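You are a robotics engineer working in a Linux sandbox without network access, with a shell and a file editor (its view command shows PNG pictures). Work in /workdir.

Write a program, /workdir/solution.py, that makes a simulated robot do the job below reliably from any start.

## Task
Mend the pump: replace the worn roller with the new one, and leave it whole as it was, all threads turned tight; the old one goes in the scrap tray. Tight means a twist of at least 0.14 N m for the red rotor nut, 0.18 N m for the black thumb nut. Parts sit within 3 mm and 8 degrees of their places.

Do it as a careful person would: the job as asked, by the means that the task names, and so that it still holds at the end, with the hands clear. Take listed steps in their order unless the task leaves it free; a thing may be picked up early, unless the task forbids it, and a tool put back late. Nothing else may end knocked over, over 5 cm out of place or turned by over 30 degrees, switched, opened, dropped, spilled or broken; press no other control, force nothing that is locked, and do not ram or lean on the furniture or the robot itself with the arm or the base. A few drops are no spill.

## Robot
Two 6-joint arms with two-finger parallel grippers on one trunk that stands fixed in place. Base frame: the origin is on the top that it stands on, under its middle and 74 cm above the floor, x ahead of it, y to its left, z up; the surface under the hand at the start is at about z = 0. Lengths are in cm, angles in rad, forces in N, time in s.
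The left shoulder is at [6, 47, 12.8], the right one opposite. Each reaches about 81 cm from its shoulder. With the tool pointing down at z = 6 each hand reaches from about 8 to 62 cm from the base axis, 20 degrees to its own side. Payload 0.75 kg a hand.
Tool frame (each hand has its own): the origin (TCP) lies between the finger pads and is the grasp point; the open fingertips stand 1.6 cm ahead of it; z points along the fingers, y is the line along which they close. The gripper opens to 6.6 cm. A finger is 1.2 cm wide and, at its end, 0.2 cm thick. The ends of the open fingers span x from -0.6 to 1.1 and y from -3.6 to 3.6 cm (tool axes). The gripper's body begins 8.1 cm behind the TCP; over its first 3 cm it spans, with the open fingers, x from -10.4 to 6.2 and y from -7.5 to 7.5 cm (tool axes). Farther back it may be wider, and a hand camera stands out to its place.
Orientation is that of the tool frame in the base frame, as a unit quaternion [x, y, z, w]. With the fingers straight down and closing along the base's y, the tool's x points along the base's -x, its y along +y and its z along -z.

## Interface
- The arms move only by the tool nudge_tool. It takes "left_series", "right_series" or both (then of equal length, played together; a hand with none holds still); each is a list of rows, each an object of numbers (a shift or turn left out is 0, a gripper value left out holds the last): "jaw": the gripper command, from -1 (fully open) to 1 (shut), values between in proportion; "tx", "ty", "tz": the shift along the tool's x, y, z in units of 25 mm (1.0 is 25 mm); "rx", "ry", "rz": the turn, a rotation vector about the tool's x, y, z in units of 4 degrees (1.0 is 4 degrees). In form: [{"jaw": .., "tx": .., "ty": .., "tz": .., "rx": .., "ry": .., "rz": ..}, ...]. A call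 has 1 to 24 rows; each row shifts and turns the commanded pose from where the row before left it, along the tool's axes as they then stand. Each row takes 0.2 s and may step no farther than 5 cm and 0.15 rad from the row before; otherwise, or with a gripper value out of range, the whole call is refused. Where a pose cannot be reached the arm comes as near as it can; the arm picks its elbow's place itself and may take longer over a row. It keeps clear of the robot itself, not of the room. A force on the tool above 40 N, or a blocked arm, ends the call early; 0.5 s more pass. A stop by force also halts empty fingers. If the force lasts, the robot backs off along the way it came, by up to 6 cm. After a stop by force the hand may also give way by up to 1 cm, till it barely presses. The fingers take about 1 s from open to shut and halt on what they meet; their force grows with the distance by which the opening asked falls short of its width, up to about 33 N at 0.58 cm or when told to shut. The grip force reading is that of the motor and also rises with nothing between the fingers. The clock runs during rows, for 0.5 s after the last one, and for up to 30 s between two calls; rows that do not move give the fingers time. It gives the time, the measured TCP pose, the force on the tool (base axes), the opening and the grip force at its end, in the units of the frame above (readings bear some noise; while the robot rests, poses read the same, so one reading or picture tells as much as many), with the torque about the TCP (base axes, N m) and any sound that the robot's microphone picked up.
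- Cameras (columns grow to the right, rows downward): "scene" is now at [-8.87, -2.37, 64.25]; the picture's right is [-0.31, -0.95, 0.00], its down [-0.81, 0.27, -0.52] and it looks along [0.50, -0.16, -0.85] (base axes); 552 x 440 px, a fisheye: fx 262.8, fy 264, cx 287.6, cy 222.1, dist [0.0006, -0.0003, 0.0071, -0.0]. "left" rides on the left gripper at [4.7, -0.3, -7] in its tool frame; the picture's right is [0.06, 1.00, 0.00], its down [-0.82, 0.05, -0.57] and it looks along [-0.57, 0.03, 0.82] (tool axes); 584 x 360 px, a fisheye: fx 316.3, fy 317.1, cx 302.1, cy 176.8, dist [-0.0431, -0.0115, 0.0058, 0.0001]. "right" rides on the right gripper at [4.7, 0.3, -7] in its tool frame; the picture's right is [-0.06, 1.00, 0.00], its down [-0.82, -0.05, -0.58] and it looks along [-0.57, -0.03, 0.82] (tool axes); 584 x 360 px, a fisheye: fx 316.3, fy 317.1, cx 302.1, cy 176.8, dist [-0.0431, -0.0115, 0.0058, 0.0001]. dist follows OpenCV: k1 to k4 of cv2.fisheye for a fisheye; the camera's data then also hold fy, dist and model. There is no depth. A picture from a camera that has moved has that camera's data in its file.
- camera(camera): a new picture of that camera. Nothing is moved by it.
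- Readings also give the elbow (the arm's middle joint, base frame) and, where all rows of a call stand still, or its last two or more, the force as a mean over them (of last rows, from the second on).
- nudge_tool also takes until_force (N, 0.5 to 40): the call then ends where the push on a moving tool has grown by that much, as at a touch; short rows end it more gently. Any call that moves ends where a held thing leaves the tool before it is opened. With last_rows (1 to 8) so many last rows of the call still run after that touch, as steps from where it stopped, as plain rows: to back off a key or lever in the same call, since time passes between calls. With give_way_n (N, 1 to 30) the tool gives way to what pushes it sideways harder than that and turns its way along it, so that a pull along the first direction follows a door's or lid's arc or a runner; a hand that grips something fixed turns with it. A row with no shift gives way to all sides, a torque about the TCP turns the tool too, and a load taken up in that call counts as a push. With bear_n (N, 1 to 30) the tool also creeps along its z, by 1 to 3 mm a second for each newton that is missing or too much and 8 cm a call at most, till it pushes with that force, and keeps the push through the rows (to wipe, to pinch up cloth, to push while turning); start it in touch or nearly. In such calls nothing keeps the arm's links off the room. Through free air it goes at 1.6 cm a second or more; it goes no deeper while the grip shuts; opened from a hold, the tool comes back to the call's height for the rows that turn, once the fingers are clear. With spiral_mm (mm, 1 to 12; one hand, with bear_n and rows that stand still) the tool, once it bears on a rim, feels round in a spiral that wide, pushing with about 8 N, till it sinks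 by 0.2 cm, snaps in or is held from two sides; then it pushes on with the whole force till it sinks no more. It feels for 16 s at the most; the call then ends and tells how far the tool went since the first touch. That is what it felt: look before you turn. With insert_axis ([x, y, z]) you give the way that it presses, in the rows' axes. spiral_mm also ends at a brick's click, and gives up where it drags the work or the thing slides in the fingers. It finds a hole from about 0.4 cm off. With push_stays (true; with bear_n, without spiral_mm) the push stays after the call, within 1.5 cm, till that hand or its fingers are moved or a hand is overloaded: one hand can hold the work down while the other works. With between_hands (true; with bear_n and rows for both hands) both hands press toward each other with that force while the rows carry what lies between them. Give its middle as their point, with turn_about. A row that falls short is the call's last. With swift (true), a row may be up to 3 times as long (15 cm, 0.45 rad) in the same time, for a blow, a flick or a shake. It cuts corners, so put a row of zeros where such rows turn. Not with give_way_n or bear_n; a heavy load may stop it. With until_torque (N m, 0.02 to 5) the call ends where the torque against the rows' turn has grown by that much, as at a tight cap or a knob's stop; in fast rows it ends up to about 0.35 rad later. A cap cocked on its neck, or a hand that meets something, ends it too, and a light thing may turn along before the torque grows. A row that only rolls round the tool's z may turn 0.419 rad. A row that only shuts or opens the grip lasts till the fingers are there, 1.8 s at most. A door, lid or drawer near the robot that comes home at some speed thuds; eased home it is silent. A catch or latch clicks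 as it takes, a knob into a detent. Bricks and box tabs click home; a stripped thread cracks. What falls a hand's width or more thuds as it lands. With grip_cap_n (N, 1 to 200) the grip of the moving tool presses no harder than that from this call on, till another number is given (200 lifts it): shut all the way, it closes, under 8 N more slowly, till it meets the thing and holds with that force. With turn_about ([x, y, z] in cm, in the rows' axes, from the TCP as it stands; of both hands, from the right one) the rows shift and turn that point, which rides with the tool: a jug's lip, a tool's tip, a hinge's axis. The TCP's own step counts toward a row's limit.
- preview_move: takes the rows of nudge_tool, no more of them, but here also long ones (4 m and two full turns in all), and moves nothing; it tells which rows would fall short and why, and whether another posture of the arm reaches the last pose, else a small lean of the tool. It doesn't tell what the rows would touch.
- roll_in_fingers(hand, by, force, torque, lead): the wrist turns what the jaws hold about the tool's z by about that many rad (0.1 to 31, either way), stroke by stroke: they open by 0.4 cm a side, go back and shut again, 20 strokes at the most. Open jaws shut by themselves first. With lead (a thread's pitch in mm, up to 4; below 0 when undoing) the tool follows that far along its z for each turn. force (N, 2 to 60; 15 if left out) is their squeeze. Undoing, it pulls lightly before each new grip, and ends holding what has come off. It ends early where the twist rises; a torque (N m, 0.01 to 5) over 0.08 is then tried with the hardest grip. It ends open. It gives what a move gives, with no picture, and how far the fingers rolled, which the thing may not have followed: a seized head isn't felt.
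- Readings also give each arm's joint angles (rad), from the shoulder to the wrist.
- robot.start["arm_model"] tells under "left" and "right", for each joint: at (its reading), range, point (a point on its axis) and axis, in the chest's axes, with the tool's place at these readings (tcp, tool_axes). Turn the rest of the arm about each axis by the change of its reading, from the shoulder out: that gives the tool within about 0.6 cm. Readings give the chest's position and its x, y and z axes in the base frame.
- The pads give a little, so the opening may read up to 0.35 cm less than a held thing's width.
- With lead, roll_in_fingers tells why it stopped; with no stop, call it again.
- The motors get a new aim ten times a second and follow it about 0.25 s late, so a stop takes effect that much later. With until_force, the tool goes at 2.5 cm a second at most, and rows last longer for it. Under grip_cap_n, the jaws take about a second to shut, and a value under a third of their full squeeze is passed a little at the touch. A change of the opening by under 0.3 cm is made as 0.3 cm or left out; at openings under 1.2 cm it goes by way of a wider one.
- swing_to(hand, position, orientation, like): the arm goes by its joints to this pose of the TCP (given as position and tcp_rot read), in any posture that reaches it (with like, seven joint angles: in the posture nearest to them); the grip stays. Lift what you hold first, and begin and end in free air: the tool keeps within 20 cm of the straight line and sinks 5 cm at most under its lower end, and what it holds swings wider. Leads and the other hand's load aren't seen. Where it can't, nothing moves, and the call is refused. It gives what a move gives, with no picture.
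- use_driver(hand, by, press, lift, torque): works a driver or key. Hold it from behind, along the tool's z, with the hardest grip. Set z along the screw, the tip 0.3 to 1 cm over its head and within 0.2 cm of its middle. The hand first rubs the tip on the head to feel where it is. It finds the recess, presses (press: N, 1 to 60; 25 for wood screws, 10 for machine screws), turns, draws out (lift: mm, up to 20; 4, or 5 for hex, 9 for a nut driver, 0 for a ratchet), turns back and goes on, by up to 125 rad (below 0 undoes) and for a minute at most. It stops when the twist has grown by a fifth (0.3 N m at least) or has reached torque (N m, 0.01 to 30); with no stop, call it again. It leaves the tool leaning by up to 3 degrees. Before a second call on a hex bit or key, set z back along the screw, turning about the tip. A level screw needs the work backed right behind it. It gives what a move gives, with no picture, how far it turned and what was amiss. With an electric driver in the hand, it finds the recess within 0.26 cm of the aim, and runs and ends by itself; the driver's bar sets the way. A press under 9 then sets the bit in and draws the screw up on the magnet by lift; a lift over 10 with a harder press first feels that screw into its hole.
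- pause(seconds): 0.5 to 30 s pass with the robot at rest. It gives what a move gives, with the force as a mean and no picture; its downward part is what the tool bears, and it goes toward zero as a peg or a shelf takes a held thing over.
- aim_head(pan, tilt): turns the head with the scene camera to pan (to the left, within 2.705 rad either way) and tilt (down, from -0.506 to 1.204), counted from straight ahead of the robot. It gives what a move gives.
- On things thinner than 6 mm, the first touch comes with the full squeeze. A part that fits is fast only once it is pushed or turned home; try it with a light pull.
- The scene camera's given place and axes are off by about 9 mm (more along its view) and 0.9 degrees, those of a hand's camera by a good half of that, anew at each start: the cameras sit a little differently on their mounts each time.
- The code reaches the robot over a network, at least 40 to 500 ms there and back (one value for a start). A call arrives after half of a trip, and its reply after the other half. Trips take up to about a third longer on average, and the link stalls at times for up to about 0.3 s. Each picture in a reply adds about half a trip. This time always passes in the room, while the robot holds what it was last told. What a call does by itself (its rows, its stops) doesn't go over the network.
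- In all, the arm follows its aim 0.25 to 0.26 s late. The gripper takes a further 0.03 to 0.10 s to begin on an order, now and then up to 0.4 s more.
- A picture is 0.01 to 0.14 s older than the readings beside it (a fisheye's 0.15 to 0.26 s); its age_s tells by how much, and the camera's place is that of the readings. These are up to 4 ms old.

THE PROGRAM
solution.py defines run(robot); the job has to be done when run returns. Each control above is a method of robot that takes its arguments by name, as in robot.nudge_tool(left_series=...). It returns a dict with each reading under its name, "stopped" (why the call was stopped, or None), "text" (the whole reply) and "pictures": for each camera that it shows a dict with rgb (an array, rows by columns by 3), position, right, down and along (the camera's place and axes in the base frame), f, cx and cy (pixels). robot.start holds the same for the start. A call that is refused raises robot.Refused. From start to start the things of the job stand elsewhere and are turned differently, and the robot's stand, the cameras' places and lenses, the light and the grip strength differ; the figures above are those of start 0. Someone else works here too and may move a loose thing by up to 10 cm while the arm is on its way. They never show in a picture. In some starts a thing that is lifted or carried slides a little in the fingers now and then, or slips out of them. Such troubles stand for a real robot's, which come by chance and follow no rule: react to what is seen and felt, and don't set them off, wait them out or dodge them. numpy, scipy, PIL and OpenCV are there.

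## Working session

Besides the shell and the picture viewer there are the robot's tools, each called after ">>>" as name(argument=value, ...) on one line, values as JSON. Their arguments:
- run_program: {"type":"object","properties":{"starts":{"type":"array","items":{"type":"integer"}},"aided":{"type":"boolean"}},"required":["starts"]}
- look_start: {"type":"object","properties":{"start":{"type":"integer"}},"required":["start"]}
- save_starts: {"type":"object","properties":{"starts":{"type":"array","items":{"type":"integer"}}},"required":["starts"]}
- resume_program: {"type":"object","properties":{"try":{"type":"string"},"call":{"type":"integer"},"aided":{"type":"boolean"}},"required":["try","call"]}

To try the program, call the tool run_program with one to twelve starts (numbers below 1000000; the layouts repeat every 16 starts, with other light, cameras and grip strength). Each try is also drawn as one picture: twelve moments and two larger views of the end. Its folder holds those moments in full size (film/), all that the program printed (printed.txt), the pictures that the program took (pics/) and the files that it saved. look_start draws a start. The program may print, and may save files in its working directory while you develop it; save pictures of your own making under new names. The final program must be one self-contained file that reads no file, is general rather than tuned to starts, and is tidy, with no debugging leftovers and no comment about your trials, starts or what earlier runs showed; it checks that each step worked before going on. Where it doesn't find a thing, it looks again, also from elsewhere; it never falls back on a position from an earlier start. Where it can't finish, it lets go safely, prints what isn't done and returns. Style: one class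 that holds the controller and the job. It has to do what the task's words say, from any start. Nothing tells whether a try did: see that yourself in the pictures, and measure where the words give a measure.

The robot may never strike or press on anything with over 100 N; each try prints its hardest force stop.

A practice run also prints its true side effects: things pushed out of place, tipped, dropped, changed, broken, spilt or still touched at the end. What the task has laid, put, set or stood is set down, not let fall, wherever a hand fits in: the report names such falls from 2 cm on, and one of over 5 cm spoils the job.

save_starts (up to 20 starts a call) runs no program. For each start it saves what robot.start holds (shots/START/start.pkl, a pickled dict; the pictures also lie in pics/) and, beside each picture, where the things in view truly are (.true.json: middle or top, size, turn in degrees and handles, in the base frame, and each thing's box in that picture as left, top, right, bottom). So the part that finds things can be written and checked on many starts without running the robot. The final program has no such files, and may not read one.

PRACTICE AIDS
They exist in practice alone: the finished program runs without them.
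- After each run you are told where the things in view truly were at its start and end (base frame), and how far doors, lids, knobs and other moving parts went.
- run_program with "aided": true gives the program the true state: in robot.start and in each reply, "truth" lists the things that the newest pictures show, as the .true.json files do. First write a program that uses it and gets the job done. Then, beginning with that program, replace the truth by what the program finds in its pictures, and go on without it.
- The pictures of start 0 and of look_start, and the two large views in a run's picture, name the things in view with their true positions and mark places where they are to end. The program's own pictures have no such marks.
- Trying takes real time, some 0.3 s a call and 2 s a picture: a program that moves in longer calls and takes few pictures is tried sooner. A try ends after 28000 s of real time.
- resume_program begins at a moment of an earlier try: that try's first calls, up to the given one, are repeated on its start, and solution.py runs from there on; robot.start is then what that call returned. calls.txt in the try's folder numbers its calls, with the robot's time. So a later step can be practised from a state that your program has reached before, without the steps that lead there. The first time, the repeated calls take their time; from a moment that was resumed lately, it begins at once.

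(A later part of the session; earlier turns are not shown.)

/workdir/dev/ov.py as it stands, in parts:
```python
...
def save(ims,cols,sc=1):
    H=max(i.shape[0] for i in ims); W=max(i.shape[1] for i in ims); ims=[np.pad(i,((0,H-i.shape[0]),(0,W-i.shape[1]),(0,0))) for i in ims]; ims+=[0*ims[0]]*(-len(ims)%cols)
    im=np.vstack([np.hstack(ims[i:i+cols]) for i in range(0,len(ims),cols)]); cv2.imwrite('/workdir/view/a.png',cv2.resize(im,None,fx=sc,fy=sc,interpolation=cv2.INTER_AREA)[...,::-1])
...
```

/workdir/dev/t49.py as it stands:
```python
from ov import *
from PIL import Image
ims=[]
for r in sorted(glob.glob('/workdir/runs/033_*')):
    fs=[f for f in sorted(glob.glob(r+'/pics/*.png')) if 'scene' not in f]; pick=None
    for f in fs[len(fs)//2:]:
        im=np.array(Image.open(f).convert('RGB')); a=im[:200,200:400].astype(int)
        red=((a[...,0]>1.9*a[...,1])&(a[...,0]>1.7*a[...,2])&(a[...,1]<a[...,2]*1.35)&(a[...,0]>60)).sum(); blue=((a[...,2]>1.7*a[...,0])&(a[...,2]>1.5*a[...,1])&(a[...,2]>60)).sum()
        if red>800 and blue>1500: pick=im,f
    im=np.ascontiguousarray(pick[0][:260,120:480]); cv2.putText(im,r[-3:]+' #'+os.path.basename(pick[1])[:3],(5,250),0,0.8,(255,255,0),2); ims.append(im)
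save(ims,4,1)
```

View /workdir/view/a.png

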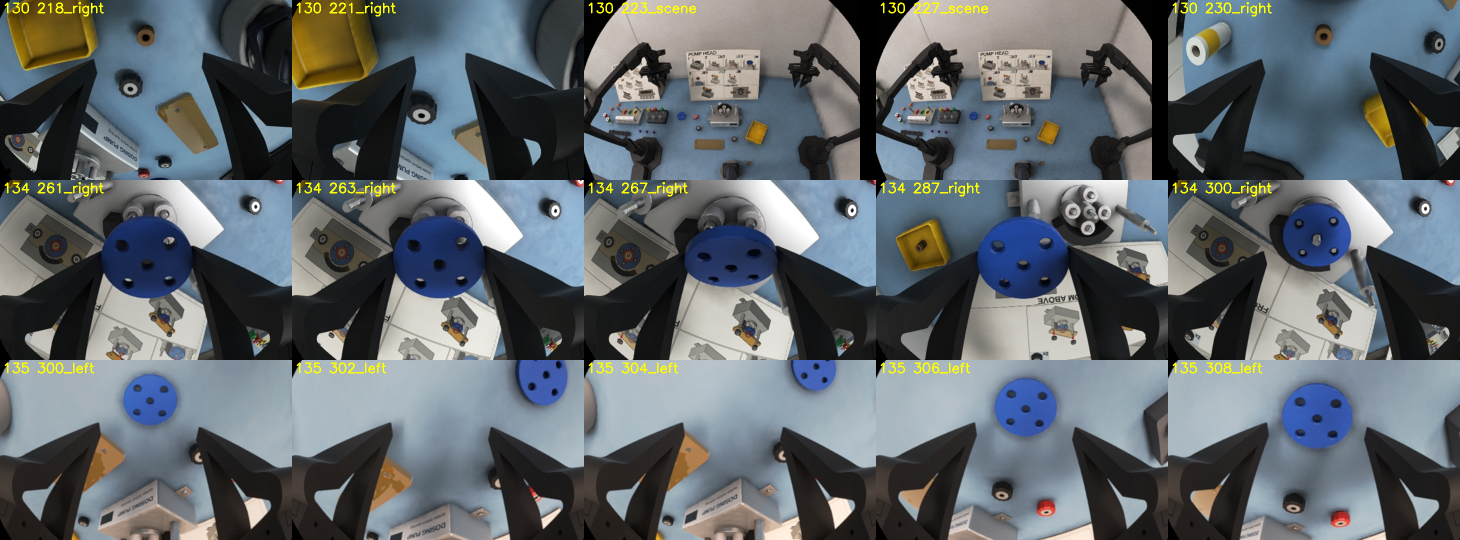

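>>> run_program(starts=[133,138,140,143])

```text
start 133: the program ran to its end; ended at 944 s after 450 calls; force stops 0; side effects: none; picture: runs/034_start133/film.png
truly, at the start (base frame, cm): steel rotor middle [34.7, 3.0, 7.3], turned -90.0 degrees; roller middle [20.2, -7.4, 1.1], turned 166.0 degrees; blue rotor disc middle [34.7, 3.0, 8.9], turned -90.0 degrees; amber pump guard middle [34.7, 3.0, 11.7], turned -90.0 degrees; black thumb nut middle [34.7, 9.0, 13.0], turned -90.0 degrees; black thumb nut middle [34.7, -3.0, 13.0], turned -90.0 degrees; worn roller middle [32.8, 3.0, 7.3], turned -90.0 degrees; scrap tray top [32.2, -18.2, 0.4], turned -47.0 degrees; scrap tray middle [32.2, -18.2, 1.4], turned -47.0 degrees; leaflet middle [53.2, -1.9, 13.3], turned -88.0 degrees; filling nozzle middle [32.2, 40.2, 3.4], turned 90.0 degrees; green piston middle [37.2, 40.2, 4.0], turned 90.0 degrees; yellow pump cylinder middle [-2.3, -13.5, 2.8], turned -86.0 degrees; filling nozzle middle [32.2, 45.0, 3.4], turned 90.0 degrees; red piston middle [37.2, 45.0, 4.0], turned 90.0 degrees; purple nozzle cap middle [24.7, 45.0, 0.8], turned 90.0 degrees
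truly, at the end (base frame, cm): steel rotor middle [34.7, 3.0, 7.3], turned -90.0 degrees; roller middle [32.8, 3.0, 7.3], turned -103.0 degrees; roller middle [34.7, 1.1, 7.3], turned -90.0 degrees; blue rotor disc middle [34.7, 3.0, 8.9], turned -90.0 degrees; amber pump guard middle [34.7, 3.0, 11.7], turned -90.0 degrees; black thumb nut middle [34.7, 9.0, 13.0], turned 63.0 degrees; black thumb nut middle [34.7, -3.0, 13.0], turned -166.0 degrees; worn roller middle [32.2, -18.2, 1.5], turned 164.0 degrees; scrap tray top [32.2, -18.1, 0.4], turned -47.0 degrees; filling nozzle middle [32.2, 40.2, 3.4], turned 90.0 degrees; green piston middle [37.2, 40.2, 4.0], turned 90.0 degrees; filling nozzle middle [32.2, 45.0, 3.4], turned 90.0 degrees; red piston middle [37.2, 45.0, 4.0], turned 90.0 degrees; grey parts block middle [34.7, 45.0, 1.4], turned -90.0 degrees; filling nozzle middle [32.2, 49.8, 3.4], turned 90.0 degrees; yellow piston middle [37.2, 49.8, 4.0], turned 90.0 degrees
fit the guard: the guard is no longer where it was
The pump is mended.

start 138: the program ran to its end; ended at 777 s after 423 calls; force stops 0; side effects: none; picture: runs/034_start138/film.png
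truly, at the start (base frame, cm): steel rotor middle [29.7, -2.0, 7.3], turned -90.0 degrees; roller middle [30.5, 11.6, 1.1], turned -53.0 degrees; blue rotor disc middle [29.7, -2.0, 8.9], turned -90.0 degrees; amber pump guard middle [29.7, -2.0, 11.7], turned -90.0 degrees; black thumb nut middle [29.7, 4.0, 13.0], turned -90.0 degrees; black thumb nut middle [29.7, -8.0, 13.0], turned -90.0 degrees; scrap tray top [25.5, -30.6, 0.4], turned 177.0 degrees; scrap tray middle [25.5, -30.6, 1.4], turned 177.0 degrees; leaflet middle [50.5, -4.4, 13.3], turned -90.0 degrees; filling nozzle middle [27.2, 35.2, 3.4], turned 90.0 degrees; green piston middle [32.2, 35.2, 4.0], turned 90.0 degrees; filling nozzle middle [27.2, 40.0, 3.4], turned 90.0 degrees; red piston middle [32.2, 40.0, 4.0], turned 90.0 degrees; grey parts block middle [29.7, 40.0, 1.4], turned -90.0 degrees; purple nozzle cap middle [19.7, 40.0, 0.8], turned 90.0 degrees; filling nozzle middle [27.2, 44.8, 3.4], turned 90.0 degrees
truly, at the end (base frame, cm): steel rotor middle [29.7, -2.0, 7.3], turned -91.0 degrees; roller middle [27.8, -1.9, 7.3], turned -158.0 degrees; blue rotor disc middle [29.7, -1.9, 8.9], turned -91.0 degrees; amber pump guard middle [29.8, -2.0, 11.7], turned -90.0 degrees; black thumb nut middle [29.7, 4.0, 13.0], turned 34.0 degrees; black thumb nut middle [29.7, -8.0, 13.0], turned -160.0 degrees; worn roller middle [26.0, -30.5, 1.5], turned -25.0 degrees; scrap tray top [25.6, -30.6, 0.4], turned 177.0 degrees; green piston middle [32.2, 35.2, 4.0], turned 90.0 degrees; filling nozzle middle [27.2, 35.2, 3.4], turned 90.0 degrees; red piston middle [32.2, 40.0, 4.0], turned 90.0 degrees; filling nozzle middle [27.2, 40.0, 3.4], turned 90.0 degrees; yellow piston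 middle [32.2, 44.8, 4.0], turned 90.0 degrees; filling nozzle middle [27.2, 44.8, 3.4], turned 90.0 degrees; grey parts block middle [29.7, 40.0, 1.4], turned -90.0 degrees; scrap tray middle [25.6, -30.6, 1.4], turned 177.0 degrees
The pump is mended.

start 140: the program ran to its end; ended at 719 s after 382 calls; force stops 0; side effects: none; picture: runs/034_start140/film.png
truly, at the start (base frame, cm): steel rotor middle [29.7, -2.0, 7.3], turned -90.0 degrees; roller middle [29.0, -16.5, 1.1], turned -167.0 degrees; blue rotor disc middle [29.7, -2.0, 8.9], turned -90.0 degrees; amber pump guard middle [29.7, -2.0, 11.7], turned -90.0 degrees; black thumb nut middle [29.7, 4.0, 13.0], turned -90.0 degrees; black thumb nut middle [29.7, -8.0, 13.0], turned -90.0 degrees; worn roller middle [27.8, -2.0, 7.3], turned -90.0 degrees; scrap tray top [23.1, -26.8, 0.4], turned -12.0 degrees; leaflet middle [49.8, -13.3, 13.3], turned -83.0 degrees; scrap tray middle [23.1, -26.8, 1.4], turned -12.0 degrees; filling nozzle middle [27.2, 35.2, 3.4], turned 90.0 degrees; green piston middle [32.2, 35.2, 4.0], turned 90.0 degrees; filling nozzle middle [27.2, 40.0, 3.4], turned 90.0 degrees; red piston middle [32.2, 40.0, 4.0], turned 90.0 degrees; grey parts block middle [29.7, 40.0, 1.4], turned -90.0 degrees; purple nozzle cap middle [19.7, 40.0, 0.8], turned 90.0 degrees
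truly, at the end (base frame, cm): steel rotor middle [29.7, -2.0, 7.3], turned -89.0 degrees; roller middle [27.8, -2.0, 7.3], turned -92.0 degrees; blue rotor disc middle [29.7, -2.0, 8.9], turned -90.0 degrees; amber pump guard middle [29.7, -2.0, 11.7], turned -90.0 degrees; black thumb nut middle [29.7, 4.0, 13.0], turned 71.0 degrees; black thumb nut middle [29.7, -8.0, 13.0], turned -178.0 degrees; worn roller middle [23.2, -27.0, 1.5], turned -29.0 degrees; scrap tray top [23.1, -26.8, 0.4], turned -12.0 degrees; green piston middle [32.2, 35.2, 4.0], turned 90.0 degrees; filling nozzle middle [27.2, 35.2, 3.4], turned 90.0 degrees; red piston middle [32.2, 40.0, 4.0], turned 90.0 degrees; filling nozzle middle [27.2, 40.0, 3.4], turned 90.0 degrees; yellow piston middle [32.2, 44.8, 4.0], turned 90.0 degrees; filling nozzle middle [27.2, 44.8, 3.4], turned 90.0 degrees; grey parts block middle [29.7, 40.0, 1.4], turned -90.0 degrees; scrap tray middle [23.1, -26.8, 1.4], turned -12.0 degrees
The pump is mended.

start 143: the program ran to its end; ended at 955 s after 434 calls; force stops 0; side effects: none; picture: runs/034_start143/film.png
truly, at the start (base frame, cm): steel rotor middle [34.7, 3.0, 7.3], turned -90.0 degrees; roller middle [29.1, -13.8, 1.1], turned 175.0 degrees; blue rotor disc middle [34.7, 3.0, 8.9], turned -90.0 degrees; amber pump guard middle [34.7, 3.0, 11.7], turned -90.0 degrees; black thumb nut middle [34.7, 9.0, 13.0], turned -90.0 degrees; black thumb nut middle [34.7, -3.0, 13.0], turned -90.0 degrees; worn roller middle [32.8, 3.0, 7.3], turned -90.0 degrees; scrap tray top [39.2, -12.8, 0.4], turned -17.0 degrees; scrap tray middle [39.2, -12.8, 1.4], turned -17.0 degrees; filling nozzle middle [32.2, 40.2,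 3.4], turned 90.0 degrees; green piston middle [37.2, 40.2, 4.0], turned 90.0 degrees; filling nozzle middle [32.2, 45.0, 3.4], turned 90.0 degrees; red piston middle [37.2, 45.0, 4.0], turned 90.0 degrees; leaflet middle [58.6, 3.0, 13.3], turned -90.0 degrees; grey parts block middle [34.7, 45.0, 1.4], turned -90.0 degrees; purple nozzle cap middle [24.7, 45.0, 0.8], turned 90.0 degrees
truly, at the end (base frame, cm): steel rotor middle [34.7, 3.0, 7.3], turned -89.0 degrees; roller middle [32.8, 3.0, 7.3], turned -77.0 degrees; roller middle [34.7, 1.1, 7.3], turned -89.0 degrees; blue rotor disc middle [34.7, 3.0, 8.9], turned -89.0 degrees; amber pump guard middle [34.7, 3.0, 11.7], turned -90.0 degrees; black thumb nut middle [34.7, 9.0, 13.0], turned -77.0 degrees; black thumb nut middle [34.7, -3.0, 13.0], turned -180.0 degrees; worn roller middle [39.3, -12.6, 1.5], turned -168.0 degrees; scrap tray top [39.2, -12.7, 0.4], turned -17.0 degrees; filling nozzle middle [32.2, 40.2, 3.4], turned 90.0 degrees; green piston middle [37.2, 40.2, 4.0], turned 90.0 degrees; filling nozzle middle [32.2, 45.0, 3.4], turned 90.0 degrees; red piston middle [37.2, 45.0, 4.0], turned 90.0 degrees; grey parts block middle [34.7, 45.0, 1.4], turned -90.0 degrees; filling nozzle middle [32.2, 49.8, 3.4], turned 90.0 degrees; yellow piston middle [37.2, 49.8, 4.0], turned 90.0 degrees
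The pump is mended.
```

```bash
cd /workdir; sed -i 's#033_\*#034_*#' dev/t49.py; dev/R t49.py; cp view/a.png view/b.png
python3 - <<'E'
import glob,os,numpy as np,cv2
from PIL import Image
top=np.array(Image.open('/workdir/view/b.png').convert('RGB'))
fs=sorted(glob.glob('/workdir/runs/034_start133/pics/*.png'))
# first picture after the red nut is tight: the approach to the guard
def nut(f):
    a=np.array(Image.open(f).convert('RGB'))[:200,200:400].astype(int)
    return ((a[...,0]>1.9*a[...,1])&(a[...,0]>1.7*a[...,2])&(a[...,1]<a[...,2]*1.35)&(a[...,0]>60)).sum()>800 and ((a[...,2]>1.7*a[...,0])&(a[...,2]>1.5*a[...,1])&(a[...,2]>60)).sum()>1500
k=max(i for i,f in enumerate(fs) if 'scene' not in f and nut(f))
row=[]
for f in fs[k+1:k+5]:
    im=cv2.resize(np.array(Image.open(f).convert('RGB'))[:360],(360,222)); cv2.putText(im,'133 '+os.path.basename(f)[:-4],(5,20),0,0.6,(255,255,0),2); row.append(im)
Image.fromarray(np.vstack([top,np.hstack(row)])).save('/workdir/view/a.png')
E
cmp solution.py runs/034_start133/solution.py && echo "solution.py is the tested file"
```

```text
solution.py is the tested file
```

View /workdir/view/a.png

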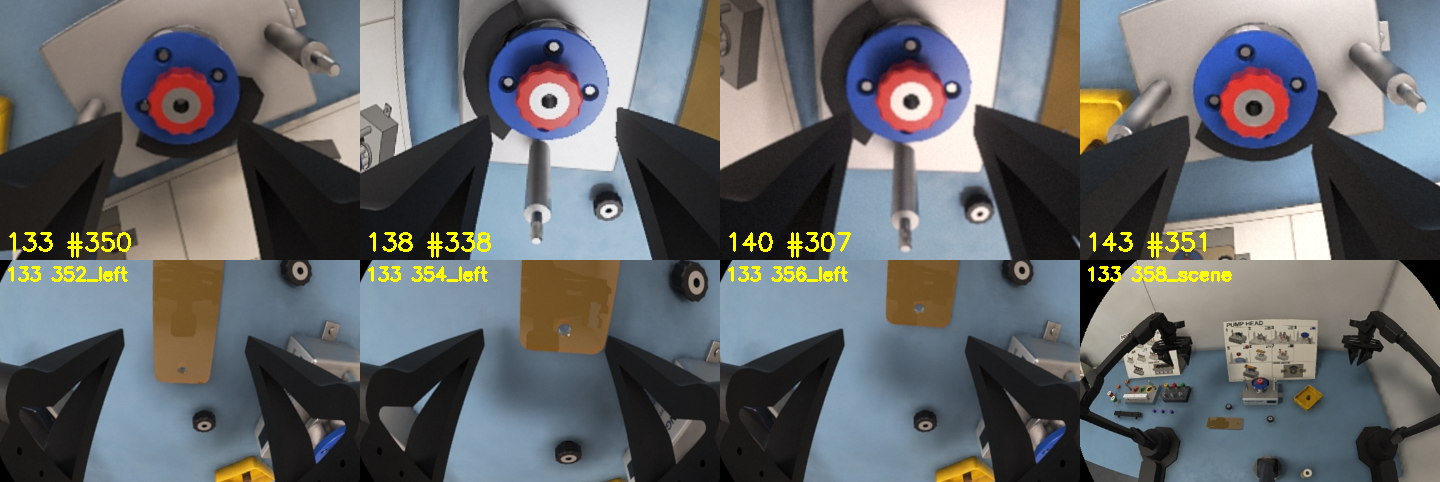

